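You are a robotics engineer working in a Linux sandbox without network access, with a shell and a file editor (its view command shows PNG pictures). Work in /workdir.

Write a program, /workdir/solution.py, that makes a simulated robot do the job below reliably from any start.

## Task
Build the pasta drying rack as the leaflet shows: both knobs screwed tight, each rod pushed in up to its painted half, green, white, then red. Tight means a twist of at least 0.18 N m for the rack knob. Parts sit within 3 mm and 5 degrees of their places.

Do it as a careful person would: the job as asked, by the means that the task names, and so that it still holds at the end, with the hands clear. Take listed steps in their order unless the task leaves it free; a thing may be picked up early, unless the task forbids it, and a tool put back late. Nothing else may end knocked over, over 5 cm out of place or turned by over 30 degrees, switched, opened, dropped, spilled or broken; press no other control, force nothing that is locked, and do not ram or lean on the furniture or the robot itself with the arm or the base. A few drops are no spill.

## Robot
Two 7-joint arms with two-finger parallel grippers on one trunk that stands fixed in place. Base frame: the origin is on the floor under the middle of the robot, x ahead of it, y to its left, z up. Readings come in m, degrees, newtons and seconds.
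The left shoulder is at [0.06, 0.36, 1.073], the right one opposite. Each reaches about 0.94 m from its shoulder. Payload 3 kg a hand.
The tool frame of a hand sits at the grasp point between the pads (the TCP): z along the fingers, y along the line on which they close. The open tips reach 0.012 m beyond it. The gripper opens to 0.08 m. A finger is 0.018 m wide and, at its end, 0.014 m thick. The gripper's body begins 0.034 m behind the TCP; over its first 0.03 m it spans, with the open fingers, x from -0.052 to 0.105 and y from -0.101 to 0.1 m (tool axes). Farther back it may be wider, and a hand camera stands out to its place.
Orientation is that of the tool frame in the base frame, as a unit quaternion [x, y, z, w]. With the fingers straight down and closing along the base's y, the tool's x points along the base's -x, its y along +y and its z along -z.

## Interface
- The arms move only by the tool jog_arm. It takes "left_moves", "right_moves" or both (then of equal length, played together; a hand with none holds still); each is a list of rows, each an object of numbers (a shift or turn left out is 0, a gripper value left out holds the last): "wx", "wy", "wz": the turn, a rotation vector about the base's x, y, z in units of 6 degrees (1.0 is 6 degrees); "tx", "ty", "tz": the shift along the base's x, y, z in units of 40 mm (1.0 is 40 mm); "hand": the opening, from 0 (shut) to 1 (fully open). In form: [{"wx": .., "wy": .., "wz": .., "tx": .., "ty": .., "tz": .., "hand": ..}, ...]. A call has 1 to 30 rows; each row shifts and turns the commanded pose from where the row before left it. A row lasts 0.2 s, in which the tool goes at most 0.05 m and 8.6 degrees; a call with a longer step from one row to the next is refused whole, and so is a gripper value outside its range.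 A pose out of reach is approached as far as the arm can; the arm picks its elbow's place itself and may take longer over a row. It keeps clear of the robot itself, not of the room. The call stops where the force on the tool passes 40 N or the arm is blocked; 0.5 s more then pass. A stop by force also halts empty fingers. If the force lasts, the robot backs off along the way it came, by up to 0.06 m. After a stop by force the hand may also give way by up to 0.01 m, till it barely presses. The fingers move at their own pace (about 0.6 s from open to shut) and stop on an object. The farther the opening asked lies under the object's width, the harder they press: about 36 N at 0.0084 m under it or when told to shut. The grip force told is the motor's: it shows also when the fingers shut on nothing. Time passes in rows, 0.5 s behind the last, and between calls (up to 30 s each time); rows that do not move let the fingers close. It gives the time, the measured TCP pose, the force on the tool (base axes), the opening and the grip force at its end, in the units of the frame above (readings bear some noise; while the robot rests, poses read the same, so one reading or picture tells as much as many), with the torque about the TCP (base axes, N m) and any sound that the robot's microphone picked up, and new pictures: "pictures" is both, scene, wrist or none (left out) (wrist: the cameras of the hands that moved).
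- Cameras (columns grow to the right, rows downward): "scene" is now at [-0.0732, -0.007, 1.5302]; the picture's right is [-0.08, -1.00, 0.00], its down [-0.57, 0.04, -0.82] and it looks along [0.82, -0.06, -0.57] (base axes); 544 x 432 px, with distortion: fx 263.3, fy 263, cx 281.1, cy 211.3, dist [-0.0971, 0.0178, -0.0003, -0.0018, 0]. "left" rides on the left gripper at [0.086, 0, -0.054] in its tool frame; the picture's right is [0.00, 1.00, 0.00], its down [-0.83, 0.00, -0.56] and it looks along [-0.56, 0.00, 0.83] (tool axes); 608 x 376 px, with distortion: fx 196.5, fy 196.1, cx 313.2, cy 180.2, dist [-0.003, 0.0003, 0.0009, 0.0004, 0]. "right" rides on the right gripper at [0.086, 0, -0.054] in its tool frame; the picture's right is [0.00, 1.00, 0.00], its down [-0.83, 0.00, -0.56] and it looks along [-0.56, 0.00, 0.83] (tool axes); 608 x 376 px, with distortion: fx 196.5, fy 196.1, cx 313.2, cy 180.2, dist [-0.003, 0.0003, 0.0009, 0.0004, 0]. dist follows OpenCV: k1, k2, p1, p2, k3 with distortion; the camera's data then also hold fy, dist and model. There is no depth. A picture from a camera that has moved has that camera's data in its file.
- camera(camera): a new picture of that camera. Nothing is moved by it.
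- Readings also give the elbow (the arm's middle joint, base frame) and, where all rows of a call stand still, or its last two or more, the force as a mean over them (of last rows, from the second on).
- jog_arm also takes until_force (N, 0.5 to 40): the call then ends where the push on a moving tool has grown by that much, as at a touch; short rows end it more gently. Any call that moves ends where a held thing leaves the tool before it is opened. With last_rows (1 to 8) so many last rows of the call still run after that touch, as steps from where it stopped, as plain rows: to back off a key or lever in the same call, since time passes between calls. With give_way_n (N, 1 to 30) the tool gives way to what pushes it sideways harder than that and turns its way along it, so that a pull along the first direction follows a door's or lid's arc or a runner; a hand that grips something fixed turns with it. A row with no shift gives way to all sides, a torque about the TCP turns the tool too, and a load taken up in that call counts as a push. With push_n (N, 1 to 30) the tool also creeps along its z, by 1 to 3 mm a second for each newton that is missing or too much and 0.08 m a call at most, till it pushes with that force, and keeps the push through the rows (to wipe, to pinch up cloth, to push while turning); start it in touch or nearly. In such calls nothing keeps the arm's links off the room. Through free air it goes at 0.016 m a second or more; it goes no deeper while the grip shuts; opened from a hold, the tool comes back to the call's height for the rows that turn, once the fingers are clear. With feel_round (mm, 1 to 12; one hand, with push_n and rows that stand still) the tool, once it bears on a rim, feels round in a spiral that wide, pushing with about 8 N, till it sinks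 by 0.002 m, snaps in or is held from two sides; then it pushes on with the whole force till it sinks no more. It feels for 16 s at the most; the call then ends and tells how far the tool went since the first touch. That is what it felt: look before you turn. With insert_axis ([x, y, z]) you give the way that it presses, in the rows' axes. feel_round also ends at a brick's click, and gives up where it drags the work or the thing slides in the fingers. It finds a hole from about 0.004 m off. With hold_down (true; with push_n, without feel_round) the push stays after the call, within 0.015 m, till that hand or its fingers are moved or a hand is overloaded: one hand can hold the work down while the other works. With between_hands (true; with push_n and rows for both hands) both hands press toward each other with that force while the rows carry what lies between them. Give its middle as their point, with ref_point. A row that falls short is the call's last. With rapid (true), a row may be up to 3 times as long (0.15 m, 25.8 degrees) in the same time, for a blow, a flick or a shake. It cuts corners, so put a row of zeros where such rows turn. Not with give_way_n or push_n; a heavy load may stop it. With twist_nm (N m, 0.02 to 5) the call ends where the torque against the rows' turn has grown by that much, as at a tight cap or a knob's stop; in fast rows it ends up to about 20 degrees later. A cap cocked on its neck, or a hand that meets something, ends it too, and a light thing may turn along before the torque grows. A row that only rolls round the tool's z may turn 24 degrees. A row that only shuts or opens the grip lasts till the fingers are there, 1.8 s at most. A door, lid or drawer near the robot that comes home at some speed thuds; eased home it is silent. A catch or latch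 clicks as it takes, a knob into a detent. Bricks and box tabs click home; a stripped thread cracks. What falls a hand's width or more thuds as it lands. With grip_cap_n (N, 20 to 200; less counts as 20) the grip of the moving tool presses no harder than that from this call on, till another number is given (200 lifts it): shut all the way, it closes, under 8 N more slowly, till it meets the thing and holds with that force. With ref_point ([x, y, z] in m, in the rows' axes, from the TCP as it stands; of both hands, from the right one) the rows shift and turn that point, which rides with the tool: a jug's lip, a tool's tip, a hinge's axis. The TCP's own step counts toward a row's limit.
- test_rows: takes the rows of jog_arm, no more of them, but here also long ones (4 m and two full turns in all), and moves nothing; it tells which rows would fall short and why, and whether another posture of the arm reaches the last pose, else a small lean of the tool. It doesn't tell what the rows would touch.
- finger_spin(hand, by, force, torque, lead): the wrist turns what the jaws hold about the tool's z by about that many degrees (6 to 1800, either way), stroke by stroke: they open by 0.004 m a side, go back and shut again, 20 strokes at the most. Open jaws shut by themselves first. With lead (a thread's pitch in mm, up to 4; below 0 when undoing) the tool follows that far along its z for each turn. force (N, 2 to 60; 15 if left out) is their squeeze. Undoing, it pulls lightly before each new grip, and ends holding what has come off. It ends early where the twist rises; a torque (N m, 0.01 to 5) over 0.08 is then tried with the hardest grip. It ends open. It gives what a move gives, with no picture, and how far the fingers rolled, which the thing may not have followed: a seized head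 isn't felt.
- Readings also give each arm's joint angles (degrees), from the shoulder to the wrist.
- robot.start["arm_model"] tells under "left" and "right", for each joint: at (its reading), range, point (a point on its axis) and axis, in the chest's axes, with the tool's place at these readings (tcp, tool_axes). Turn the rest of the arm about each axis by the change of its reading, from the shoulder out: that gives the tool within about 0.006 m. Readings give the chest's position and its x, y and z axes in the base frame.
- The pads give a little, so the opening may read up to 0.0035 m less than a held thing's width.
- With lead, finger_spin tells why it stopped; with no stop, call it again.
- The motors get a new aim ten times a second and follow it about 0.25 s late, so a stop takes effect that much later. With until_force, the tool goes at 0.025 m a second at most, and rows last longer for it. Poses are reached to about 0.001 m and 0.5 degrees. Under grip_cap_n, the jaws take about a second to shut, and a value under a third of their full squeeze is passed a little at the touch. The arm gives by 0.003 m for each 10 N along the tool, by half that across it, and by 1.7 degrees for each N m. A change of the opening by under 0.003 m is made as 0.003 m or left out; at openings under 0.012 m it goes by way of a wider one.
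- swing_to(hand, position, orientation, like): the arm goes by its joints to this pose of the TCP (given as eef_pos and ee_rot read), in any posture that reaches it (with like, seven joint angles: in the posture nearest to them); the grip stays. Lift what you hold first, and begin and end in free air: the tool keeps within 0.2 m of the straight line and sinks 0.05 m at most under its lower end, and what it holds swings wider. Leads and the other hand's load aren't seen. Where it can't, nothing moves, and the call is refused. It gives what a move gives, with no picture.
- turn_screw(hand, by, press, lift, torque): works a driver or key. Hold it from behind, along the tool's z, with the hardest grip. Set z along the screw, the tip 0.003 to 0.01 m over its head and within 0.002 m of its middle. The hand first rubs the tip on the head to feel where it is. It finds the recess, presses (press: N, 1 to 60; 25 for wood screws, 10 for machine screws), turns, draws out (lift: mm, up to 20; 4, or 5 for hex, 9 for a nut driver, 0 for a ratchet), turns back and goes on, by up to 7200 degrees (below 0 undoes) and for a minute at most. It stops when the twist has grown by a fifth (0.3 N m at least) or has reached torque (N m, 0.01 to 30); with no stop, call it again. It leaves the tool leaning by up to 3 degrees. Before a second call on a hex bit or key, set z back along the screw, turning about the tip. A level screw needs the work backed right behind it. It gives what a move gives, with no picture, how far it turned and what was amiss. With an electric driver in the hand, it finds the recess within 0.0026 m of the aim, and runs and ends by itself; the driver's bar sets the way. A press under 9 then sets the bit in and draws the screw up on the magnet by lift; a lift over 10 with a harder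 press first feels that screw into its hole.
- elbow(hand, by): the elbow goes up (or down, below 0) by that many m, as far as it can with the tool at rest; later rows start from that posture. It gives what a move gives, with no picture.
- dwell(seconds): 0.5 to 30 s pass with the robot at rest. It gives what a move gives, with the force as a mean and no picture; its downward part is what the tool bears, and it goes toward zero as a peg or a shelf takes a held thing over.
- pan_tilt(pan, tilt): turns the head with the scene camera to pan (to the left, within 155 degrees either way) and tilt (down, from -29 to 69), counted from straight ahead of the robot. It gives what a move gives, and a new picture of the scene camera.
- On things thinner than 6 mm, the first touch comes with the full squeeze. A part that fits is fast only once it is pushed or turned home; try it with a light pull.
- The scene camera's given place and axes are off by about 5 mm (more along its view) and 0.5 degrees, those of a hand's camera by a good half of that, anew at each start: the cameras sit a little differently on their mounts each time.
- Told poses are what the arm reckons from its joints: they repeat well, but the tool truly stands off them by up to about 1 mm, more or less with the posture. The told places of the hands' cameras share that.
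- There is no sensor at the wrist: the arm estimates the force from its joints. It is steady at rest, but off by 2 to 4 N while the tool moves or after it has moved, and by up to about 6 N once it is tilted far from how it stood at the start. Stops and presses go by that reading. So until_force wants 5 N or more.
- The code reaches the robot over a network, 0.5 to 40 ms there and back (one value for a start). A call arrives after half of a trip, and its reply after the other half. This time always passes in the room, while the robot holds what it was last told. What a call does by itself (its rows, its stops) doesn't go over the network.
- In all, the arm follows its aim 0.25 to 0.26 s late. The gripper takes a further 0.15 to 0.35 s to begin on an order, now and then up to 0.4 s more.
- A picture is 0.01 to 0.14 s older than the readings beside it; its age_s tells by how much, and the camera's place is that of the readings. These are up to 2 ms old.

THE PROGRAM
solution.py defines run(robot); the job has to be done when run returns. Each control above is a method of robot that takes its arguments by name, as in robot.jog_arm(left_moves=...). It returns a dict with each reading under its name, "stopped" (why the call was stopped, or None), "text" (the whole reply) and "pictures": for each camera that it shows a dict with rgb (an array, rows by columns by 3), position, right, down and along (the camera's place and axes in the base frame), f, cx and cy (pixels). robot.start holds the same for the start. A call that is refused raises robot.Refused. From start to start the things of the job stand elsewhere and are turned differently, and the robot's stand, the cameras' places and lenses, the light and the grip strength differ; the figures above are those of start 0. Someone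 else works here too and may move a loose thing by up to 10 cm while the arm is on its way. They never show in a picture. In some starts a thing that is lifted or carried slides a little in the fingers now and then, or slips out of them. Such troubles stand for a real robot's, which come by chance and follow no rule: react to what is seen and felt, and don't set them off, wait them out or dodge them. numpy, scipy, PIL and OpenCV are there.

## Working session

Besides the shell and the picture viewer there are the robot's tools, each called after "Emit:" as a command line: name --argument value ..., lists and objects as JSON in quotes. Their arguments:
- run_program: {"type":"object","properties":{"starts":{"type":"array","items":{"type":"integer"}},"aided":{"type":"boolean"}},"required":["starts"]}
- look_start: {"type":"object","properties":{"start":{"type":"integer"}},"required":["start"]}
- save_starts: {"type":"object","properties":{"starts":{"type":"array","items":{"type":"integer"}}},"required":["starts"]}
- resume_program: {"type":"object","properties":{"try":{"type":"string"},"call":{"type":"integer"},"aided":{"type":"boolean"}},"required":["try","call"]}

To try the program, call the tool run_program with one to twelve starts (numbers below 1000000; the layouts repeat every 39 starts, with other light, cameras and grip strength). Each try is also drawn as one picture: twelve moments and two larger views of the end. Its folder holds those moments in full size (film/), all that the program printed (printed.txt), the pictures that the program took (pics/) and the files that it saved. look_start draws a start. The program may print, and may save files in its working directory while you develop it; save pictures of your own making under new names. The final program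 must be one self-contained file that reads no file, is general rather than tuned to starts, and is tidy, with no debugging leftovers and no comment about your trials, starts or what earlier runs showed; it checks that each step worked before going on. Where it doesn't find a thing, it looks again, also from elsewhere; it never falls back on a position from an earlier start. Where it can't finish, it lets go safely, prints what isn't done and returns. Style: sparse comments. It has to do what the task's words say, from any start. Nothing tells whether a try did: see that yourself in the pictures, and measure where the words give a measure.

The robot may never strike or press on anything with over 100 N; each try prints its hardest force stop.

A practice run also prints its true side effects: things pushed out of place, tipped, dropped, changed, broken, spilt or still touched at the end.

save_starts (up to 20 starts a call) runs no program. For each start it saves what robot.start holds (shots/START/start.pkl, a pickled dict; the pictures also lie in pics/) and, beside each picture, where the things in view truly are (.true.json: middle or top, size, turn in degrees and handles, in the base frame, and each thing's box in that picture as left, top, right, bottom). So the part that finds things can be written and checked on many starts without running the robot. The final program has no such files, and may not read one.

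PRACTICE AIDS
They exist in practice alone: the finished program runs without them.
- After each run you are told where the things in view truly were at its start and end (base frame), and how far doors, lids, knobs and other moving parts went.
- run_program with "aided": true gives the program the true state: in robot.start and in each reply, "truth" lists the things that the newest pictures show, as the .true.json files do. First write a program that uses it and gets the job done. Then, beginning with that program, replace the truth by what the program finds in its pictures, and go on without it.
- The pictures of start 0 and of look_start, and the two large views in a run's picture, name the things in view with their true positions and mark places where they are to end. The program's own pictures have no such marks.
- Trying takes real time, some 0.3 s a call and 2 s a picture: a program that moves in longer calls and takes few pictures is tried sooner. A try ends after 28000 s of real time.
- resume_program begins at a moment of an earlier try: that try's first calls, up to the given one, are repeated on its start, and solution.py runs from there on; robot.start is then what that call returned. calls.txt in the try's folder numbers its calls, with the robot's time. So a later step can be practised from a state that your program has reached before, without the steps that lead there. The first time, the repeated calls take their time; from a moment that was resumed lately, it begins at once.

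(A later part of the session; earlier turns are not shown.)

```bash
cd /workdir && cat src/a_head.py src/b_shapes.py
```

```text
"""Builds the pasta drying rack: posts, rail, knobs, then the rods by colour."""
import collections
import contextlib
import functools
import itertools

import cv2
import numpy as np
from scipy.spatial import ConvexHull
from scipy.spatial.transform import Rotation

X, Y, Z = np.eye(3)
TABLE = 0.76
WOOD, DARK, GREEN, WHITE, RED, BLACK, OTHER = range(7)


# ---------------------------------------------------------------- poses (4 x 4)

def move(*p):
    pose = np.eye(4)
    pose[:3, 3] = p[0] if len(p) == 1 else p
    return pose


def turn(axis, degrees=1.0):
    pose = np.eye(4)
    pose[:3, :3] = Rotation.from_rotvec(np.asarray(axis, float) * degrees, degrees=True).as_matrix()
    return pose


def inverse(pose):
    return np.linalg.inv(pose)


def apply(pose, points):
    return np.asarray(points, float) @ pose[:3, :3].T + pose[:3, 3]


def place(pose):
    return pose[:3, 3].copy()


def heading(pose):
    return np.degrees(np.arctan2(pose[1, 0], pose[0, 0]))


def rotation_between(a, b):
    return Rotation.from_matrix(b[:3, :3] @ a[:3, :3].T).as_rotvec(degrees=True)


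def between(a, b):
    """Poses close together along the straight way from one to another."""
    shift, rotation = place(b) - place(a), rotation_between(a, b)
    shares = np.linspace(0, 1, int(max(norm(shift) / 0.015, norm(rotation) / 5)) + 2)
    return [move(place(a) + share * shift) @ turn(rotation, share) @ move(-place(a)) @ a for share in shares]


def raised(pose, height):
    return move(0, 0, height) @ pose


def level(pose):
    return move(place(pose)) @ turn(Z, heading(pose))


def swung(pose, centre, degrees):
    """The pose turned about the vertical through a point."""
    return move(centre) @ turn(Z, degrees) @ move(-centre) @ pose


def norm(v):
    return np.linalg.norm(v, axis=-1)


def unit(v):
    return v / (norm(v)[..., None] + 1e-12)


# ---------------------------------------------------------------- shapes of the kit

class Solid:
    """A convex piece. Each edge is: its ends, its two faces' normals, the way outward."""

    def __init__(self, colour, points, holes=()):
        points = np.array(points, float)
        hull = ConvexHull(points)
        self.colour = colour
        self.planes = np.unique(hull.equations.round(6), axis=0)
        self.centre = (points.min(0) + points.max(0)) / 2
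        self.radius = norm(points - self.centre).max()
        edges = []
        for i, k in itertools.product(range(len(hull.simplices)), range(3)):
            j = hull.neighbors[i, k]
            a, b = hull.equations[[i, j], :3]
            if j > i and a @ b < 0.999:
                edges.append([*points[np.delete(hull.simplices[i], k)], a, b, a + b])
        self.first_hole = len(edges)
        for rim, normal in holes:
            for a, b in zip(rim, np.roll(rim, 1, 0)):
                edges.append([a, b, normal, normal, unit((a + b) / 2 - rim.mean(0))])
        self.edges = np.array(edges)
        self.outline = np.vstack([np.linspace(a, b, int(norm(b - a) / 0.012) + 2) for a, b in self.edges[:, :2]])


def ring(centre, axis, radius, corners=24):
    angle = (np.arange(corners) + 0.5) * 2 * np.pi / corners
    u, v = np.roll(axis, 1), np.roll(axis, 2)
    return np.array(centre) + radius / np.cos(np.pi / corners) ** (1 if corners == 4 else 0.5) * (
        np.outer(np.cos(angle), u) + np.outer(np.sin(angle), v))


def block(colour, half_x, half_y, low, high, at=(0, 0), holes=()):
    return Solid(colour, list(itertools.product(
        (at[0] - half_x, at[0] + half_x), (at[1] - half_y, at[1] + half_y), (low, high))), holes)


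def turned(colour, axis, profile, holes=()):
    return Solid(colour, np.vstack([ring(axis * t, axis, r) for t, r in profile]), holes)


SOCKET_Y, SOCKET_FLOOR, BASE_TOP, COLLAR_TOP = 0.14, 0.007, 0.0214, 0.0377
TENON, POST_TOP, STUD_TOP = 0.031, 0.191, 0.229
RAIL_HALF, HOLE_PITCH = np.array([0.013, 0.1587, 0.015]), 0.035
RAIL_HEIGHT, RAIL_TOP = (SOCKET_FLOOR + POST_TOP + k * RAIL_HALF[2] for k in (1, 2))
ROD_HALF, PAINT_END = 0.118, -0.013
BOARD_TOP, HOLDER_TOP, PEDESTAL_TOP, RAIL_REST, ROD_REST = 0.0132, 0.047, 0.034, 0.037, 0.0295
HOLDERS = [(0.004, -0.055), (0.076, -0.055)]
PEDESTALS = [(-0.075, 0.025), (-0.075, -0.055)]
CRADLES = [0.036 * k for k in range(3, -4, -1)]

BASE = [block(WOOD, 0.0692, 0.1694, 0.0007, BASE_TOP)] + [
    block(WOOD, 0.0195, 0.0195, BASE_TOP, COLLAR_TOP, (0, y), [(ring((0, y, COLLAR_TOP), Z, 0.008, 4), Z)])
    for y in (-SOCKET_Y, SOCKET_Y)]
POST = [block(WOOD, 0.0115, 0.0115, TENON, POST_TOP), block(WOOD, 0.0075, 0.0075, 0, TENON),
        turned(OTHER, Z, [(POST_TOP, 0.004), (STUD_TOP, 0.004)])]
RAIL = [block(WOOD, RAIL_HALF[0], RAIL_HALF[1], -RAIL_HALF[2], RAIL_HALF[2], holes=(
    [(ring((s * 0.0118, k * HOLE_PITCH, 0), X, 0.006, 16), s * X) for k in range(-3, 4) for s in (-1, 1)]
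    + [(ring((0, y, s * 0.013), Z, 0.0042, 12), s * Z) for y in (-SOCKET_Y, SOCKET_Y) for s in (-1, 1)]))]
KNOB = [turned(WOOD, Z, [(0.0006, 0.0159), (0.0204, 0.0159), (0.024, 0.01395), (0.0262, 0.01115)],
               [(ring((0, 0, 0.0006), Z, 0.0042, 12), -Z)])]
ROD = {colour: [turned(colour, X, [(-ROD_HALF, 0.0052), (-0.115, 0.0075), (PAINT_END, 0.0075)]),
                turned(WOOD, X, [(PAINT_END, 0.006), (0.114, 0.006), (ROD_HALF, 0.004)])]
       for colour in (GREEN, WHITE, RED, OTHER)}
POST_BOARD = ([block(DARK, 0.1095, 0.0995, 0.0005, BOARD_TOP)]
              + [block(DARK, 0.0145, 0.0145, BOARD_TOP, HOLDER_TOP, at) for at in HOLDERS]
              + [block(DARK, 0.022, 0.022, BOARD_TOP, PEDESTAL_TOP, at) for at in PEDESTALS])
RAIL_BOARD = [block(DARK, 0.0345, 0.1695, 0.0005, BOARD_TOP)]
ROD_BOARD = [block(DARK, 0.1445, 0.1205, 0.0005, BOARD_TOP)]


@functools.cache
def gripper(opening):
    solids = [block(OTHER, 0.034, 0.102, -0.16, -0.033), block(OTHER, 0.035, 0.03, -0.085, -0.034, (0.07, 0)),
              turned(OTHER, Z, [(-0.26, 0.052), (-0.055, 0.052)])]
    for side in (-1, 1):
        solids.append(block(BLACK, 0.0086, 0.0048, -0.0068, 0.0094, (0.0003, side * (opening / 2 + 0.0047))))
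        for outline in ([(0.0096, 0.009), (0.0155, 0.009), (0.0096, -0.007), (0.018, -0.007)],
                        [(0.0096, -0.007), (0.019, -0.007), (0.032, -0.024), (0.033, -0.036), (0.008, -0.036)]):
            solids.append(Solid(OTHER, [(x, side * (opening / 2 + y), z) for y, z in outline for x in (-0.009, 0.009)]))
    return solids


def turns(axis, step):
    return [turn(axis, angle) for angle in range(0, 360, step)]


# For a stray part: the points to take it by, how it may lie, and the turns that leave it alike.
Kind = collections.namedtuple('Kind', 'grips lies twins')
ON_SIDE = turn(Y, 90)
POST_KIND = Kind([0.14 * Z, 0.09 * Z, 0.208 * Z], [move(-0.1, 0, 0.0115) @ ON_SIDE, move(0, 0, 0)], turns(Z, 90))
RAIL_KIND = Kind([0.0175 * Y, -0.0525 * Y], [move(0, 0, 0.015), move(0, 0, 0.013) @ ON_SIDE],
                 [a @ b for a in turns(Z, 180) for b in turns(Y, 180)])
KNOB_KIND = Kind([0.014 * Z], [move(0, 0, 0), move(-0.013, 0, 0.016) @ ON_SIDE, move(0, 0, 0.0265) @ turn(Y, 180)],
                 turns(Z, 15))
ROD_KIND = Kind([x * X for x in (-0.03, 0.015, -0.06, 0.05, -0.085, 0.08, -0.107, 0.107)], [move(0, 0, 0.007)],
                turns(X, 15))


class Thing:
    def __init__(self, solids, pose):
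        self.solids, self.pose = solids, pose

    def outline(self, pose=None):
        return apply(self.pose if pose is None else pose, np.vstack([solid.outline for solid in self.solids]))

    def distance(self, pose):
        """How far its farthest corner is from where it would be in another pose."""
        return norm(self.outline(pose) - self.outline()).max()

    def contains(self, points):
        local = apply(inverse(self.pose), points)
        return any((local[norm(local - s.centre) < s.radius] @ s.planes[:, :3].T < -s.planes[:, 3]).all(1).any()
                   for s in self.solids)

    def meets(self, *others):
        mine = self.outline()
        return self.contains(np.vstack([other.outline() for other in others])) or any(
            other.contains(mine) for other in others)

    def width(self, hold):
        """How wide it is between the pads, with the tool at this pose in its own frame."""
        solid = min(self.solids, key=lambda solid: (solid.planes @ hold[:, 3]).max())
        return np.ptp(solid.edges[:, :2] @ hold[:3, 1])


class Part(Thing):
    """A piece of the kit. It has a slot on the board that leads its tray, and a seat on the base."""

    def __init__(self, solids, kind, tray, slot, base, seat=None):
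        self.kind, self.tray, self.slot, self.base, self.seat = kind, tray, slot, base, seat
        super().__init__(solids, self.home)
        tray.append(self)

    @property
    def home(self):
        return self.tray[0].pose @ self.slot

    @property
    def goal(self):
        return self.base.pose @ self.seat

    def look_alikes(self):
        """Its other ways of lying at the same place."""
        centre, points = self.solids[0].centre, self.outline()[:, :2]
        ahead = np.degrees(np.arctan2(*np.linalg.eigh(np.cov(points.T))[1][::-1, 1]))
        return [move(apply(self.pose, centre)) @ turn(Z, ahead + yaw) @ move(-apply(lying, centre)) @ lying
                for lying in self.kind.lies for yaw in range(0, 360, 30)]


def first_hit(things, eye, rays):
    """For each ray from the eye: the index of the thing it meets first, and that spot's colour."""
    depth = np.full(len(rays), np.inf)
    owner, colour = np.full(len(rays), -1), np.full(len(rays), OTHER)
    rays = unit(rays)
    for index, thing in enumerate(things):
        start, ways = apply(inverse(thing.pose), eye), rays @ thing.pose[:3, :3]
        for solid in thing.solids:
            near = np.flatnonzero(norm(np.cross(ways, solid.centre - start)) < solid.radius)
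            slope = ways[near] @ solid.planes[:, :3].T
            at = -(solid.planes[:, :3] @ start + solid.planes[:, 3]) / (slope + 1e-12)
            enter = np.where(slope < 0, at, 0).max(1, initial=0)
            hit = (enter > 0) & (enter < np.where(slope >= 0, at, 9).min(1, initial=9)) & (enter < depth[near])
            depth[near[hit]], owner[near[hit]], colour[near[hit]] = enter[hit], index, solid.colour
    return owner, colour
```

```bash
cd /workdir && cat src/c_vision.py
```

```text
# ---------------------------------------------------------------- vision

# Typical log(R/B), log(R/G) and log(G) of each colour against the table top, and their spreads.
TINTS = np.array([[0.6, 0.225, -0.4], [0.58, 0.3, -1.1], [0.0, -0.35, -0.5], [0.1, 0.04, 0.0],
                  [0.88, 0.78, -0.9], [0.1, 0.05, -1.5], [0, 0, 0]], np.float32)
SPREADS = np.array([[0.16, 0.08, 0.6], [0.2, 0.1, 0.45], [0.2, 0.15, 0.7], [0.16, 0.1, 0.45],
                    [0.28, 0.2, 0.7], [0.5, 0.25, 0.5], [9, 9, 9]], np.float32)
OUTLINE, CREASE, HOLE = range(3)


class View:
    """An undistorted picture, its camera's pose, and where the grippers were."""

    def __init__(self, picture, pose, hands, scene, greys):
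        self.pose, self.hands = pose, hands
        self.lens = np.array([[picture['f'], 0, picture['cx']],
                              [0, picture.get('fy', picture['f']), picture['cy']], [0, 0, 1]])
        self.image = cv2.undistort(np.asarray(picture['rgb'], np.float32), self.lens,
                                   np.array(picture.get('dist', np.zeros(5)), float))
        self.grey = self._table_colour(scene, greys)
        self.strange = np.ones(self.image.shape[:2], np.float32)

    def _table_colour(self, scene, greys):
        """The table's brightness in this picture, with its usual hue in this camera's."""
        spots = np.mgrid[0.58:0.98:0.008, -0.4:0.62:0.008, TABLE:TABLE + 1].reshape(3, -1).T
        seen = self.read(self.project(spots)[0][None])[0][self.shows(spots, scene)]
        seen = seen[(np.abs(np.log((seen[:, 0] + 4) / (seen[:, 2] + 4)) + 0.07) < 0.33) & (seen[:, 1] > 70)]
        if len(seen) > 150:
            greys.append(np.median(seen, 0))
        greys = np.array(greys or [(140, 143, 150)], np.float32)
        return np.median(greys / greys[:, 1:2], 0) * greys[-1, 1]

    def shows(self, points, scene=()):
        """Which points are in the picture and hidden neither by a hand nor by these things."""
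        inside, eye = self.project(points)[1], place(self.pose)
        inside[inside] = first_hit(self.hands + list(scene), eye, points[inside] - eye)[0] < 0
        return inside

    def project(self, points):
        local = apply(inverse(self.pose), points) @ self.lens.T
        pixels = local[..., :2] / np.maximum(local[..., 2:], 1e-3)
        inside = ((pixels > 4) & (pixels < np.array(self.image.shape[1::-1]) - 5)).all(-1)
        return pixels, inside & (local[..., 2] > 0.02)

    def rays(self, pixels):
        return np.c_[pixels, np.ones(len(pixels))] @ inverse(self.lens).T @ self.pose[:3, :3].T

    def read(self, pixels, image=None):
        return cv2.remap(self.image if image is None else image, pixels.astype(np.float32), None, cv2.INTER_LINEAR,
                         borderMode=cv2.BORDER_REPLICATE)

    def set_aside(self, things):
        """From now on the edges of these things count for no other."""
        for thing in things:
            for pixel in np.rint(Edges(self, thing, things, 1).pixels).astype(int).tolist():
                cv2.circle(self.strange, pixel, 2, 0, -1)

    def likeness(self, rgb, colour):
        r, g, b = np.moveaxis(np.log((rgb + 4) / (self.grey + 4)), -1, 0)
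        far = (((np.stack([r - b, r - g, g], -1) - TINTS[colour]) / SPREADS[colour]) ** 2).sum(-1)
        return 1 / (1 + (far / 4.5) ** 2)

    def cue(self, points, colour, wooden):
        """How much these points look like a top face of this colour. Before wood, only the shade around it tells."""
        pixels = self.project(points)[0]
        rgb = self.read(pixels)
        like = self.likeness(rgb, colour)
        if colour != WOOD:
            return like
        light = np.log(self.image[..., 1] + 4)
        bright = np.tanh((light - cv2.GaussianBlur(light, (0, 0), 6)) / 0.12) * self.strange / 2
        return np.where(self.shows(points, wooden), like - self.likeness(rgb, DARK), like * self.read(pixels, bright))


class Edges:
    """Points along a thing's visible edges, each with the edge strength found across it."""

    def __init__(self, view, thing, scene, span):
        self.view, self.thing, self.span = view, thing, span
        self._sample()
        self._keep_visible(scene + view.hands)
        self.score = self._measure() if len(self.points) else np.zeros((0, 4 * span + 1), np.float32)

    def _sample(self):
        view, pose = self.view, self.thing.pose
        eye = apply(inverse(pose), place(view.pose))
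        solids = self.thing.solids
        a, b, n1, n2, out = np.vstack([s.edges for s in solids]).transpose(1, 0, 2)
        hole = np.concatenate([np.arange(len(s.edges)) >= s.first_hole for s in solids])
        colour = np.concatenate([np.full(len(s.edges), s.colour) for s in solids])
        f1, f2 = ((unit(eye - a) * n).sum(1) for n in (n1, n2))
        kind = np.select([hole & (f1 > 0.4), f1 * f2 < 0, (np.minimum(f1, f2) > 0.12) & ((n1 * n2).sum(1) < 0.75)],
                         [HOLE, OUTLINE, CREASE], -1)
        length = norm(b - a)
        count = np.where((kind >= 0) & (colour != OTHER), np.ceil(length / 0.001), 0).astype(int)
        edge = np.repeat(np.arange(len(a)), count)
        along = (np.arange(len(edge)) - (np.cumsum(count) - count)[edge] + 0.5) / count[edge]
        points = apply(pose, a[edge] + along[:, None] * (b - a)[edge])
        step = ((b - a) / np.maximum(count, 1)[:, None])[edge] @ pose[:3, :3].T
        pixels, inside = view.project(points)
        gone = np.cumsum(inside * norm(view.project(points + step)[0] - pixels) / np.where(hole[edge], 2, 4))
        keep = np.flatnonzero(np.diff(np.floor(gone), prepend=0) > 0)
        self.edge, self.points, self.pixels = edge[keep], points[keep], pixels[keep]
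        self.kind, self.inner = kind[self.edge], colour[self.edge]
        sight = self.points - place(view.pose)
        across = np.cross(step[keep], sight)
        across *= np.sign((across * (out[self.edge] @ pose[:3, :3].T)).sum(1))[:, None]
        normals = across @ view.pose[:3, :2] / np.diag(view.lens)[:2]
        self.normals = unit(normals)
        self.gain = across / (norm(normals) * (sight @ view.pose[:3, 2]) + 1e-18)[:, None]

    def _keep_visible(self, scene):
        scene = [self.thing] + [t for t in scene if t is not self.thing]
        (owner, colour), (beyond, self.outer) = (
            first_hit(scene, place(self.view.pose), self.view.rays(self.pixels + side * self.normals))
            for side in (-1.5, 2))
        keep = (owner == 0) & (colour == self.inner) & ((self.kind == OUTLINE) | (beyond == 0))
        keep &= ~np.isin(beyond, [i for i, t in enumerate(scene) if i and t in self.view.hands])
        for name in 'edge points pixels kind inner outer normals gain'.split():
            setattr(self, name, getattr(self, name)[keep])
        self.clear = (self.kind == HOLE) | (self.inner != self.outer)
        self.weight = np.where(self.clear, 1, 0.4) / np.sqrt(1 + np.bincount(self.edge)[self.edge] / 12)

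    def _measure(self):
        offsets = np.arange(-2 * self.span - 5, 2 * self.span + 6) / 2
        line = self.pixels[:, None] + offsets[:, None] * self.normals[:, None]
        beside = (self.normals[:, ::-1] * [-1, 1])[:, None] * np.where(self.kind == HOLE, 0.5, 1.3)[:, None, None]
        rgb = sum(self.view.read(line + k * beside) for k in (-1, 0, 1)) / 3
        inner, outer = rgb[:, 1:-9], rgb[:, 9:-1]
        slope = norm(rgb[:, 2:-2][:, 4:] + rgb[:, 2:-2][:, 3:-1] - rgb[:, 2:-2][:, 1:-3] - rgb[:, 2:-2][:, :-4])
        left, middle, right = slope[:, :-2], slope[:, 1:-1], slope[:, 2:]
        self.found = offsets[5:-5] + np.clip((right - left) / (4 * (2 * middle - left - right) + 1e-6), -0.25, 0.25)
        own, other, kind = self.inner[:, None], self.outer[:, None], self.kind[:, None]
        like = self.view.likeness
        brighter = np.tanh(6 * np.log((inner[..., 1] + 4) / (outer[..., 1] + 4)))
        fitting = np.select(
            [kind == HOLE, other == OTHER, (own == WOOD) & (other == DARK), (own == DARK) & (other == WOOD)],
            [like(outer, own) * np.maximum(-brighter, 0), like(inner, own) * (1 - 0.75 * like(outer, own)),
             like(inner, own) * like(outer, other) * (0.6 + 0.4 * brighter),
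             like(inner, own) * like(outer, other) * (0.6 - 0.4 * brighter)],
            like(inner, own) * like(outer, other))
        strength = np.tanh((middle / (0.22 * (rgb[:, 5:-5].mean(-1) + 30))) ** 2)
        return (strength * fitting * (middle >= left) * (middle > right)).astype(np.float32)

    def support(self):
        """For each of the thing's axes: the plain edge points that the picture bears out, and all."""
        borne = self.score[:, 2 * self.span - 3:2 * self.span + 4].max(1, initial=0) > 0.2
        share = unit(self.gain @ self.thing.pose[:3, :3]) ** 2 * self.clear[:, None]
        return np.array([borne @ share, share.sum(0)])


class Freedom:
    """Lets things or views move as one in a frame, or each alike in its own; spreads in mm and degrees."""

    def __init__(self, members, spreads, frame=None):
        self.members, self.frame = members, frame
        self.spreads = np.array(spreads, float) * np.repeat([1e-3, np.pi / 180], 3)
        self.used = np.zeros(6)

    def slopes(self, edges):
        slopes = np.zeros((len(edges.points), 6))
        for member, sign in ((edges.thing, 1), (edges.view, -1)):
            if member in self.members:
                frame = member.pose if self.frame is None else self.frame
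                lever = np.cross(edges.points - place(frame), edges.gain)
                slopes += sign * np.c_[edges.gain @ frame[:3, :3], lever @ frame[:3, :3]]
        return slopes * self.spreads

    def shift(self, step):
        self.used += step
        step = step * self.spreads
        change = move(step[:3]) @ turn(np.degrees(step[3:]))
        for member in self.members:
            frame = member.pose if self.frame is None else self.frame
            member.pose = frame @ change @ inverse(frame) @ member.pose


def fit(views, things, scene, freedoms, span=16, pads=False):
    """Moves the freedoms until the things' edges lie on the pictures'. Gives the share that does."""
    random = np.random.default_rng(0)
    for reach in (span, span // 2, 3, 3):
        edges = [Edges(view, thing, scene, reach) for view in views for thing in things + view.hands[:pads]]
        score, weight = np.vstack([e.score for e in edges]), np.concatenate([e.weight for e in edges])
        if len(score) < 8:
            return 0.0
        found = np.vstack([e.found for e in edges if len(e.points)])
        slopes = np.vstack([np.hstack([f.slopes(e) for f in freedoms]) for e in edges])
        used = np.concatenate([f.used for f in freedoms])
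        step = np.zeros(len(used))
        if reach > 3:
            step = _search(score * weight[:, None], slopes, used, random)
        for window in (1.6, 1.1, 0.8, 0.7):
            near = score * np.exp(-0.5 * ((found - (slopes @ step)[:, None]) / window) ** 2)
            rows, best = np.arange(len(near)), near.argmax(1)
            pull = slopes.T * near[rows, best] * weight / 0.5 ** 2
            step = np.linalg.solve(pull @ slopes + np.eye(len(step)), pull @ found[rows, best] - used)
        for freedom, part in zip(freedoms, step.reshape(-1, 6)):
            freedom.shift(part)
    borne, seen = sum(e.support() for e in edges)
    return min(borne.sum() / max(seen.sum(), 12), ((borne + 2) / (seen + 2)).min() + 0.15)


def _search(score, slopes, used, random):
    """Tries many steps of each freedom in turn, ever finer, for the most edge strength."""
    step = np.zeros(len(used))
    centre = score.shape[1] // 2
    for scale, blur in ((1.2, 4), (0.5, 3), (0.2, 2), (0.08, 1.5)):
        kernel = np.exp(-0.5 * (np.arange(-8, 9) / blur) ** 2).astype(np.float32)
        soft = np.minimum(cv2.filter2D(score.astype(np.float32), -1, kernel[None], borderType=cv2.BORDER_CONSTANT),
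                          1.2 * score.max(1, keepdims=True))
        for first in range(0, len(used), 6):
            block = slice(first, first + 6)
            rows = np.flatnonzero(slopes[:, block].any(1))
            if not len(rows) or norm(slopes[rows, block]).max() < 1:
                continue
            thin = len(rows) // 300 + 1
            rows = rows[::thin]
            tries = np.vstack([np.zeros(6), scale * random.normal(size=(600, 6)) * slopes[:, block].any(0)])
            index = np.rint(2 * (slopes[rows] @ step + tries @ slopes[rows, block].T)).astype(int) + centre
            gain = thin * (soft[rows, np.clip(index, 0, 2 * centre)] * (np.abs(index - centre) <= centre)).sum(1)
            step[block] += tries[np.argmax(gain - 0.5 * norm(used[block] + step[block] + tries) ** 2)]
    return step


def search(views, solids, rest, around, reach, headings, scene=(), wooden=()):
    """The three poses near a place where a thing lying as in `rest` best matches the pictures' colours."""
    inner, outer, colours = [], [], []
    for solid in solids:
        if solid.colour == OTHER or any(other.radius > 3 * solid.radius for other in solids):
            continue
        corners = apply(rest, solid.edges[:, :2].reshape(-1, 3))
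        low, high = corners.min(0), corners.max(0)
        half, middle = (high - low)[:2] / 2, (high + low)[:2] / 2
        angle = np.linspace(0, 2 * np.pi, 24, endpoint=False)
        rim = np.c_[np.cos(angle), np.sin(angle)]
        rim /= np.abs(rim).max(1, keepdims=True)
        height = np.full(len(rim), high[2] - min(0.007, (high[2] - low[2]) / 4))
        inner.append(np.c_[middle + rim * np.maximum(half - 0.008, half / 3), height])
        outer.append(np.c_[middle + rim * (half + 0.008), height])
        colours += [solid.colour] * len(rim)
    inner, outer, cell = np.vstack(inner), np.vstack(outer), 0.003
    size, border = int(reach / cell), int(np.abs(outer[:, :2]).max() * 1.5 / cell) + 2
    ticks = np.arange(-size - border, size + border + 1) * cell
    grid = np.stack(np.meshgrid(around[0] + ticks, around[1] + ticks, inner[:, 2].mean(), indexing='ij'), -1)[:, :, 0]
    maps, weight = dict.fromkeys(colours, 0), 1e-3
    for view in views:
        inside = view.shows(grid, scene)
        weight += inside
        for colour in maps:
            maps[colour] += inside * view.cue(grid, colour, wooden)
    totals = np.zeros((len(headings), 2 * size + 1, 2 * size + 1), np.float32)
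    for total, angle in zip(totals, headings):
        for points, sign in ((inner, 1), (outer, -0.7)):
            cells = np.rint(apply(turn(Z, angle), points)[:, :2] / cell).astype(int) + border
            for (i, j), colour in zip(cells, colours):
                window = np.s_[i:i + 2 * size + 1, j:j + 2 * size + 1]
                total += sign * maps[colour][window] / weight[window]
    for _ in range(3):
        k, i, j = np.unravel_index(totals.argmax(), totals.shape)
        totals[:, max(i - 4, 0):i + 5, max(j - 4, 0):j + 5] = -np.inf
        yield move(around[0] + (i - size) * cell, around[1] + (j - size) * cell, 0) @ turn(Z, headings[k]) @ rest
```

```bash
cd /workdir && cat src/d_arm.py && sed -n 1,330p src/e_job.py
```

```text
# ---------------------------------------------------------------- arms

class Failed(Exception):
    """A step did not work out and may be tried again."""


def tool_pose(position, yaw=0, lean=0, side=0):
    """Fingers down, then leaning their tips forward and to the left, then turned about the vertical."""
    return move(position) @ turn(Z, yaw) @ turn(X, side) @ turn(Y, 180 - lean)


class Arm:
    def __init__(self, job, name, side):
        self.job, self.name, self.side = job, name, side
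        self.shoulder = np.array([0.06, 0.36 * side, 1.073])
        self.rest = tool_pose((0.48, 0.5 * side, 1.1))
        self.aim = self.pose
        self.sag = np.zeros(6)
        self.held = self.grip = None
        self.greys = []
        picture = job.state['pictures'][name]
        camera = move(picture['position'])
        camera[:3, :3] = np.array([picture['right'], picture['down'], picture['along']]).T
        self.mount = inverse(self.pose) @ camera

    @property
    def pose(self):
        pose = move(self.job.state[self.name + '_eef_pos'])
        pose[:3, :3] = Rotation.from_quat(self.job.state[self.name + '_ee_rot']).as_matrix()
        return pose

    @property
    def opening(self):
        return self.job.state[self.name + '_opening']

    def spare(self, *poses):
        """How much reach is left at the farthest of these poses."""
        def left_over(pose):
            wrist = apply(pose, -0.207 * Z) - self.shoulder
            along = wrist @ pose[:3, 2]
            return 0.716 - np.hypot(along, norm(wrist - along * pose[:3, 2]) - 0.088)
        return min(map(left_over, poses))

    def choose(self, holds, poses):
        """The first hold on a part that reaches all its poses with ease, else the one that reaches best."""
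        return max(holds, key=lambda hold: min(0.012, self.spare(*(pose @ hold for pose in poses))))

    def within_reach(self, pose):
        way = unit((self.shoulder - place(pose)) * [1, 1, 0])
        return move(1.3 * max(0.015 - self.spare(pose), 0) * way) @ pose

    def bearing(self, point):
        return np.degrees(np.arctan2(*(point - self.shoulder)[1::-1]))

    def approach(self, tool, back=0):
        """The way to any pose: turning and then leaning the tool in free air, and from there coming down on it."""
        bearing, normal = self.bearing(place(tool)), np.cross(-Z, tool[:3, 2])
        lean = turn(unit(normal), np.degrees(np.arctan2(norm(normal), -tool[2, 2])))
        hub = self.shoulder + apply(turn(Z, bearing), (0.54, 0, 0.06))
        middle = bearing - 45 * self.side
        yaw = middle + (heading(inverse(lean) @ tool) - middle) % 360 - 180
        before = move(-back, 0, 0.045) @ tool
        return ([tool_pose(hub, middle), tool_pose(hub, yaw), move(hub - place(tool)) @ tool],
                [raised(before, TABLE + 0.31 - before[2, 3]), before, raised(tool, 0.045), tool])

    def slips(self, slide, swing):
        """How the held part may have moved: along the pads, and a post also about its round stud."""
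        return [Freedom([self.held], (slide, 0.3, slide, 0.1, swing, 0.1), self.pose),
                Freedom([self.held], (0, 0, 0, 0, 0, 2.5 * (self.held.kind is POST_KIND)))]

    def exact(self, pose):
        """The aim that ends at this pose, given how the arm last stood off its aim."""
        return move(place(pose) - self.sag[:3]) @ turn(-self.sag[3:]) @ move(-place(pose)) @ pose

    def rows(self, poses, step=0.048, spin=8.4):
        rows = []
        for pose in poses:
            shift, rotation = place(pose) - place(self.aim), rotation_between(self.aim, pose)
            count = int(np.ceil(max(norm(shift) / step, norm(rotation) / spin, 1)))
            values = np.r_[shift / 0.04, rotation / 6] / count
            rows += [dict(zip(('tx', 'ty', 'tz', 'wx', 'wy', 'wz'), values.tolist())) for _ in range(count)]
            self.aim = pose
        return rows

    def can_go(self, poses):
        aim, rows = self.aim, self.rows(poses, 1, 180)
        self.aim = aim
        return 'every row is in reach' in self.job.robot.test_rows(**{self.name + '_moves': rows})['text']

    def call(self, name, **arguments):
        try:
            reply = self.job.state = getattr(self.job.robot, name)(**arguments)
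        except self.job.robot.Refused as refusal:
            self.aim = self.pose
            raise Failed(f'the {self.name} arm refused: {refusal}')
        if self.held:
            self.held.pose = self.pose @ self.grip
            if 'left the tool' in reply['text'] or self.opening < 0.003:
                self.held, self.aim = None, self.pose
                raise Failed('a part slipped out of the fingers')
        return reply

    def jog(self, rows, **options):
        """Plays rows. False if they ended at the touch or twist that was asked for."""
        for first in range(0, len(rows), 30):
            reply = self.call('jog_arm', **{self.name + '_moves': rows[first:first + 30]}, **options)
            short = 'out of reach' in reply['text']
            if reply['stopped'] or short:
                self.aim = self.pose
                if short or 'asked' not in reply['text']:
                    raise Failed(f"the {self.name} arm {'fell short' if short else 'was stopped'}")
                return False
        return True

    def go(self, *poses, step=0.048, spin=8.4, opening=None, **options):
        rows = self.rows(poses, step, spin)
        if opening is not None:
            rows[0]['hand'] = opening / 0.08
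        return self.jog(rows, **options)

    def bring(self, *poses, **options):
        """Moves the held part through poses of its own."""
        return self.go(*(self.exact(pose @ inverse(self.grip)) for pose in poses), **options)

    def slide(self, shift, **options):
        return self.go(move(shift) @ self.aim, **options)

    def press(self, shift, force, step=0.004):
        """Goes straight on until it touches. True if it did."""
        start = self.aim
        if self.slide(shift, step=step, until_force=force):
            return False
        self.aim = move(unit(shift) * ((place(self.pose) - place(start)) @ unit(shift))) @ start
        return True

    def feel(self, *poses):
        """Goes slowly where there may be something in the way."""
        if not self.go(*poses, step=0.01, until_force=12):
            raise Failed(f'the {self.name} hand met something')

    def fingers(self, opening):
        self.jog([{'hand': opening / 0.08}])

    def shut_on(self, width):
        self.fingers(0)
        if not -0.0035 < self.opening - width < 0.0025:
            raise Failed('the grip missed')

    def release(self, opening):
        """Opens, and draws the fingers back along themselves."""
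        self.held = None
        self.jog([{'hand': opening / 0.08}] + self.rows([self.aim @ move(-0.04 * Z)], 0.02))

    def unwind(self):
        """Turns the tool back in free air if it points far from its usual way."""
        if self.aim[2, 2] > -0.55 or abs(heading(self.aim)) < 60:
            turning, descent = self.approach(self.aim)
            self.go(descent[0], *turning[::-1])

    def park(self):
        """Goes up and back to its resting place, and takes up its plain posture."""
        self.unwind()
        x, y, z = place(self.aim)
        if norm(place(self.aim) - place(self.rest)) > 0.01:
            self.go(move(max(min(0.6 - x, 0), -0.08), 0, max(1.08 - z, 0)) @ self.aim, self.rest)
        self.straighten()

    def straighten(self):
        angles = self.job.state[self.name + '_joint angles']
        if max(abs(angles[2]), abs(angles[4])) > 45 and self.pose[0, 3] < 0.63 and self.pose[2, 3] > 1.05:
            self.call('swing_to', hand=self.name, position=place(self.rest).tolist(), like=[0, -20, 0, 135, 0, 60, 0],
                      orientation=Rotation.from_matrix(self.rest[:3, :3]).as_quat().tolist())
            self.aim = self.pose

    def withdraw(self):
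        """Backs out of whatever it was at, and parks."""
        if not self.held:
            self.fingers(min(self.opening + 0.008, 0.08))
            way = -0.04 * self.aim[:3, 2]
        elif self.held.kind is ROD_KIND:
            way = -0.13 * self.held.pose[:3, 0] * (self.aim[0, 3] > 0.6)
        else:
            way = 0.07 * Z
        for motion in (lambda: self.slide(way, step=0.02), self.park, self.straighten):
            with contextlib.suppress(Failed):
                motion()

    def look(self):
        """Lets the arm come to rest, notes how it stands off its aim, and takes a picture."""
        self.call('dwell', seconds=0.5)
        off = np.r_[place(self.pose) - place(self.aim), rotation_between(self.aim, self.pose)]
        limit = np.repeat([0.002, 0.6], 3)
        self.sag = np.clip(off, -limit, limit)
        picture = self.job.robot.camera(camera=self.name)['pictures'][self.name]
        arms = sorted(self.job.arms, key=lambda arm: arm is not self)
        hands = [Thing(gripper(arm.opening), arm.pose) for arm in arms]
        return View(picture, self.pose @ self.mount, hands, self.job.scene, self.greys)


# ---------------------------------------------------------------- the job

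SEEN, FAINT = 0.5, 0.35
ROD_ORDER = [GREEN] * 2 + [WHITE] * 3 + [RED] * 2
NUDGES = [np.array([x, y, 0]) * 0.003 for x, y in ((0, 0), (0, 0), (1, 0), (-1, 0), (0, 1), (0, -1))]
THREAD_PITCH, THREAD_LENGTH, KNOB_GRIP = 0.00125, 0.0075, 0.018
RAIL_HOLD = tool_pose((0, HOLE_PITCH / 2, 0.009), 90, -35)
ROLLS = (0, 20, 40, 55)
PLAY = 0.008
SIDES = [turn(Y, tip) @ turn(Z, yaw) for tip in (0, -90) for yaw in (0, 90, -90, 180)]
FREE_SPOTS = [move(*at, 0) @ turn(Z, yaw) for at in ((-0.18, 0.53), (-0.235, 0)) for yaw in (170, 90)]


def carry_along(group, pose):
    change = pose @ inverse(group[0].pose)
    for thing in group:
        thing.pose = change @ thing.pose


class Job:
    def __init__(self, robot):
        self.robot, self.state = robot, robot.start
        self.arms = self.left, self.right = Arm(self, 'left', 1), Arm(self, 'right', -1)
        # A group is a thing on the table, followed by the parts that it carries.
        self.groups = [[Thing(solids, move(0, 0, TABLE))] for solids in (BASE, POST_BOARD, ROD_BOARD, RAIL_BOARD)]
        self.rack, post_tray, rod_tray, rail_tray = self.groups
        self.base, *self.boards = (group[0] for group in self.groups)
        self.posts, self.knobs = (
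            [Part(solids, kind, post_tray, move(*at, slot_height), self.base, move(0, y, seat_height))
             for at, y in zip(slots, (-SOCKET_Y, SOCKET_Y))]
            for solids, kind, slots, slot_height, seat_height in (
                (POST, POST_KIND, HOLDERS, HOLDER_TOP - TENON, SOCKET_FLOOR),
                (KNOB, KNOB_KIND, PEDESTALS, PEDESTAL_TOP, RAIL_TOP)))
        self.rail = Part(RAIL, RAIL_KIND, rail_tray, move(0, 0, RAIL_REST), self.base, move(0, 0, RAIL_HEIGHT))
        self.rods = [Part(ROD[OTHER], ROD_KIND, rod_tray, move(0, y, ROD_REST), self.base) for y in CRADLES]
        self.scene = [thing for group in self.groups for thing in group]
        self.last_overview = None, None
        self.to_turn, self.free_spots = 0, []

    def other(self, arm):
        return self.right if arm is self.left else self.left

    def holder(self):
        return next((arm for arm in self.arms if arm.held), None)

    def besides(self, *things):
        return [thing for thing in self.scene if thing not in things]

    def regroup(self, part, group=None):
        for other in self.groups:
            if part in other:
                other.remove(part)
        if group is not None:
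            group.append(part)

    # ---- finding things

    def align(self, views, group, spreads, span=16, need=SEEN):
        """Fits a group as one piece. Keeps the result only if the pictures bear it out."""
        before = group[0].pose
        if fit(views, group, self.scene, [Freedom(group, spreads, before)], span) > need:
            return True
        carry_along(group, before)
        return False

    def find(self, views, group, around, reach):
        """Searches the table for a group that stands on its first member."""
        lead = group[0]
        before = lead.pose
        in_the_way = [self.base] if lead.solids is RAIL_BOARD else []
        for pose in search(views, lead.solids, move(0, 0, TABLE), around, reach, range(-30, 31, 3), in_the_way):
            carry_along(group, pose)
            if self.align(views, group, (8, 12, 0, 0, 0, 1.5), 20):
                return True
        carry_along(group, before)
        return False

    def survey(self):
        """Finds the kit, and from several sides of it how the hand cameras sit on their mounts."""
        left, right = self.arms
        right.go(tool_pose((0.56, -0.25, 1.1), 10), opening=0.08)
        left.go(tool_pose((0.6, 0.2, 1.1)), opening=0.08)
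        shots = {arm: [arm.look()] for arm in self.arms}
        for views in shots.values():
            fit(views, [], [], [Freedom(views, (2.5, 2.5, 5, 0, 0, 0))], 12, pads=True)
        self.keep_mounts(shots)
        missing = self.groups
        for y in (None, 0.35, 0.05):
            if y is not None:
                left.go(tool_pose((0.58, y, 1.16)))
                shots[left].append(left.look())
            missing = [g for g in missing if not self.find(shots[left] + shots[right], g, (0.78, 0.1), 0.5)]
            if not missing:
                break
        else:
            raise Failed('the kit was not found')
        for arm, at, yaw, lean in ((left, (-0.16, 0.12, 0.3), -50, 12), (right, (-0.2, -0.26, 0.27), 50, 15),
                                   (right, (-0.24, -0.36, 0.24), -10, 10), (left, (-0.17, 0.03, 0.26), 45, 10)):
            arm.go(arm.within_reach(tool_pose(place(self.base.pose) + at, yaw, lean)))
            shots[arm].append(arm.look())
        views = shots[left] + shots[right]
        self.read_rods(shots[right])
        freedoms = ([Freedom(own, (1.5, 1.5, 2, 0.25, 0.25, 0.25)) for own in shots.values()]
                    + [Freedom(group, (3, 3, 0, 0, 0, 0.5), group[0].pose) for group in self.groups]
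                    + [Freedom([self.rail], (1, 2, 0, 0, 0, 0.3))]
                    + [Freedom([view], (0.3, 0.3, 0.3, 0.05, 0.05, 0.05)) for view in views])
        if fit(views, [t for t in self.scene if t not in self.knobs], self.scene, freedoms, 8, pads=True) < SEEN:
            raise Failed('the pictures of the kit do not agree')
        for own in freedoms[-len(views):]:
            own.shift(-own.used)
        self.keep_mounts(shots)
        self.free_spots = [move(place(self.base.pose)) @ spot for spot in FREE_SPOTS]
        right.park()

    @staticmethod
    def keep_mounts(shots):
        for arm, views in shots.items():
            arm.mount = inverse(views[0].hands[0].pose) @ views[0].pose

    def read_rods(self, views):
        """Tells the rods by the colour of their painted halves, and gives each its hole."""
        def colour_of(rod):
            paint = apply(rod.pose, np.outer(np.linspace(-0.1, -0.03, 8), X))
            votes = dict.fromkeys(ROD_ORDER, 0)
            for view in views:
                seen = view.read(view.project(paint)[0][None])[0][view.shows(paint)]
                for colour in votes:
                    votes[colour] += view.likeness(seen, colour).sum()
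            return max(votes, key=votes.get)

        self.locate(views, self.rods[0].tray)
        colours = {rod: colour_of(rod) for rod in self.rods}
        self.rods.sort(key=lambda rod: (ROD_ORDER.index(colours[rod]), -rod.pose[1, 3]))
        if [colours[rod] for rod in self.rods] != ROD_ORDER:
            raise Failed('the colours of the rods are not clear')
        for hole, rod in enumerate(self.rods):
            rod.solids, rod.seat = ROD[colours[rod]], move(0, (3 - hole) * HOLE_PITCH, RAIL_HEIGHT)

    def overview(self):
        """Looks at the rack and the parts on its left from above."""
        if self.last_overview[0] is not self.state:
            self.right.park()
            self.left.go(self.left.within_reach(tool_pose(place(self.base.pose) + (-0.19, 0.12, 0.32), 0, 24)))
            views = [self.left.look()]
            self.last_overview = self.state, views
            self.locate(views, self.rack)
        return self.last_overview[1]

    def take_turn(self, spot):
        """Gives the arm on the side of this place, with the other one out of its way."""
        arm = self.left if spot[1] > self.base.pose[1, 3] - 0.13 else self.right
        self.other(arm).park()
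        return arm

    def look_down(self, spot):
        """Two views of a place on the table, from above the height of the rack."""
        arm, views = self.take_turn(spot), []
        for yaw in (-35, 35):
            arm.go(arm.within_reach(swung(tool_pose((spot[0] - 0.1, spot[1], TABLE + 0.32)), spot, yaw)))
            views.append(arm.look())
        return views

    def locate(self, views, group):
        """Makes sure of where the rack or a board stands, which may have been moved."""
        lead = group[0]
        carry_along(group, raised(lead.pose, TABLE - lead.pose[2, 3]))
        if not (self.align(views, group, (3, 3, 0, 0, 0, 0.7)) or self.align(views, group, (12, 12, 0, 0, 0, 4), 28)
                or self.find(views, group, place(lead.pose), 0.14)):
            raise Failed('the rack or a board is not to be seen')

    # ---- handling parts

    def pick(self, arm, part, hold, opening, spreads, above):
        """Comes down on a part, looking once more just before, and grips it."""
        stray = part not in part.tray
        if not stray:
            part.slot = inverse(part.tray[0].pose) @ part.pose
            self.regroup(part)
        for _ in range(3):
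            before = part.pose
            arm.go(part.pose @ move(above) @ hold, opening=opening)
            views = [arm.look()]
            share = fit(views, [part], self.scene, [Freedom([part], spreads, before)], 24)
            if max(share, stray and self.evidence(views, part)) < FAINT:
                part.pose = before
                raise Failed('a part is not where it was')
            if part.distance(before) < 0.005:
                break
        arm.feel(arm.exact(part.pose @ move(above / 2) @ hold), arm.exact(part.pose @ hold))
        arm.shut_on(part.width(hold))
        off = inverse(part.pose @ hold) @ arm.pose
        arm.grip = inverse(hold @ move(off[0, 3], 0, off[2, 3]) @ turn(Y, rotation_between(np.eye(4), off)[1]))
        arm.held = part

    def see_grip(self, arm, views):
        """Measures how the part has slid and turned between the pads, by a little or by a lot."""
        part, tries = arm.held, []
        starts = [(tilt, 3, 1.2, 12) for tilt in (0, 2.5, -2.5, 5, 7.5, 10)] + [(0, 6, 4, 24), (0, 14, 8, 44)]
        for tilt, slide, swing, span in starts:
            part.pose = arm.pose @ turn(Y, tilt) @ arm.grip
            share = fit(views, [part], self.scene, arm.slips(slide, swing), span)
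            tries.append((share - 0.002 * span - 0.008 * abs(tilt), part.pose))
            if share > 0.92:
                break
        share, part.pose = max(tries, key=lambda tried: tried[0])
        if share < FAINT:
            raise Failed('the held part cannot be made out')
        arm.grip = inverse(arm.pose) @ part.pose

    def gauge(self, arm):
        """Measures the held part against the rack, from the holding hand and from the other one."""
        views, part = [arm.look(), self.other(arm).look()], arm.held
        self.locate(views, self.rack)
        self.see_grip(arm, views)
        freedoms = [Freedom(self.rack, (1.5, 1, 1, 0, 0, 0.3), self.base.pose),
                    Freedom(views[1:], (1.5, 1.5, 1.5, 0.15, 0.15, 0.15))]
        fit(views, self.rack + [part], self.scene, freedoms + arm.slips(1.5, 0.7), 8)
        arm.grip = inverse(arm.pose) @ part.pose

    def line_up(self, arm, offset):
        """Holds the part at an offset from its seat, and corrects until it is seen to be there."""
        part = arm.held
        for _ in range(3):
            arm.bring(part.goal @ offset)
            self.gauge(arm)
            if part.distance(part.goal @ offset) < 0.005:
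                return

    def put_down(self, arm, rim, stand_off):
        """Lowers the held part into its seat, trying about it if it lands on the rim."""
        part = arm.held
        for nudge in NUDGES:
            self.line_up(arm, move(stand_off))
            arm.bring(raised(part.goal, stand_off[2]), move(nudge) @ raised(part.goal, rim + 0.01), step=0.012)
            start = arm.aim
            for force in (6, 9):
                arm.press((part.goal[2, 3] - part.pose[2, 3] - 0.005) * Z, force)
                left_over = part.pose[2, 3] - part.goal[2, 3]
                if left_over < 0.003:
                    self.regroup(part, self.rack)
                    return
                if left_over > rim - 0.003:
                    break
            arm.go(start, step=0.015)
        raise Failed('a part does not go in')

    def confirm(self, part, spreads):
        """Checks from above that a part sits in its seat."""
        self.regroup(part)
        views = self.overview()
        part.pose = part.goal
        if not self.align(views, [part], spreads) or part.distance(part.goal) > 0.004:
            raise Failed('a part does not sit at its place')
        part.pose = part.goal
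        self.regroup(part, self.rack)

    # ---- stray parts

    def evidence(self, views, part):
        """How well edges that nothing else accounts for bear out a stray part's pose."""
        points = part.outline()
        if points[:, 2].min() < TABLE - 0.004 or any(t.contains([points.mean(0)]) for t in self.besides(part)):
            return 0
        borne = shown = whole = 0
        for view in views:
            edges = Edges(view, part, self.scene, 1)
            if len(edges.points):
                strange = view.read(edges.pixels[None], view.strange)[0]
                borne, shown = borne + edges.score.max(1) @ strange, shown + strange.sum()
            whole += len(Edges(view, part, [], 1).points)
        return borne / max(shown, 0.6 * whole, 25)

    def best_of(self, views, part, starts):
        tries = []
        for part.pose in starts:
            fit(views, [part], self.scene, [Freedom([part], (6, 6, 6, 5, 5, 5))])
            tries.append((self.evidence(views, part), part.pose))
        share, part.pose = max(tries, key=lambda tried: tried[0])
        return share

    def spot(self, views, part, around, reach):
        """Searches the pictures for a part that lies loose at, under or near a pose. Gives the evidence."""
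        for view in views:
            view.set_aside(self.besides(part))
        starts, parts = [around], self.besides(part, self.base, *self.boards)
        for lying, floor in itertools.product(part.kind.lies, (0, BOARD_TOP, BASE_TOP, PEDESTAL_TOP)):
            rest = raised(lying, TABLE + floor)
            starts += search(views, part.solids, rest, place(around), reach, range(0, 360, 5), parts, [self.base])
            starts.append(raised(level(around), -around[2, 3]) @ rest)
        self.best_of(views, part, starts)
        return self.best_of(views, part, [part.pose] + part.look_alikes())

    def look_close(self, part):
        """Views of a stray part from two sides, as near as the things around it allow."""
        centre, size = part.outline().mean(0), np.ptp(part.outline(), axis=0).max()
        arm, views = self.take_turn(centre), []
        for side in (-1, 1):
            for yaw, lean in ((50, 0), (35, 25), (20, 0), (20, 45)):
                tool = tool_pose(centre, arm.bearing(centre) + side * yaw, lean) @ move(-(0.045 + size / 2) * Z)
                if way := self.way_to(arm, part, inverse(part.pose) @ tool, part.pose):
                    turning, descent = way
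                    arm.go(*turning, descent[0])
                    arm.feel(*descent[1:])
                    views.append(arm.look())
                    arm.go(*descent[::-1], turning[-1], step=0.03)
                    break
        return views

    def seek(self, part):
        """Looks for a stray part in its slot, in its seat, where it was last, and to either side."""
        last = raised(part.pose, 2 - part.pose[2, 3])
        spots = [(part.home, part.tray), (part.goal, self.rack), (last, None)]
        spots.sort(key=lambda spot: norm(place(spot[0] - last)[:2]) if spot[1] else 0.15)
        for pose, group in spots + [(self.base.pose @ move(-0.06, y, 0), None) for y in (0.32, -0.32)]:
            part.pose = last
            views = self.look_down(place(pose))
            for other in self.groups:
                self.align(views, other, (3, 3, 0, 0, 0, 0.7), need=0.8)
            if group:
                self.locate(views, group)
                part.pose = pose = part.goal if group is self.rack else part.home
                if self.align(views, [part], (4, 4, 3, 1, 1, 1), 12, 0.7) and part.distance(pose) < 0.009:
                    return self.regroup(part, group)
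            if (self.spot(views, part, pose, 0.2) > 0.4
                    and self.spot(views + self.look_close(part), part, part.pose, 0.12) > SEEN):
                return
        part.pose = last
        raise Failed('a part is lost')
```

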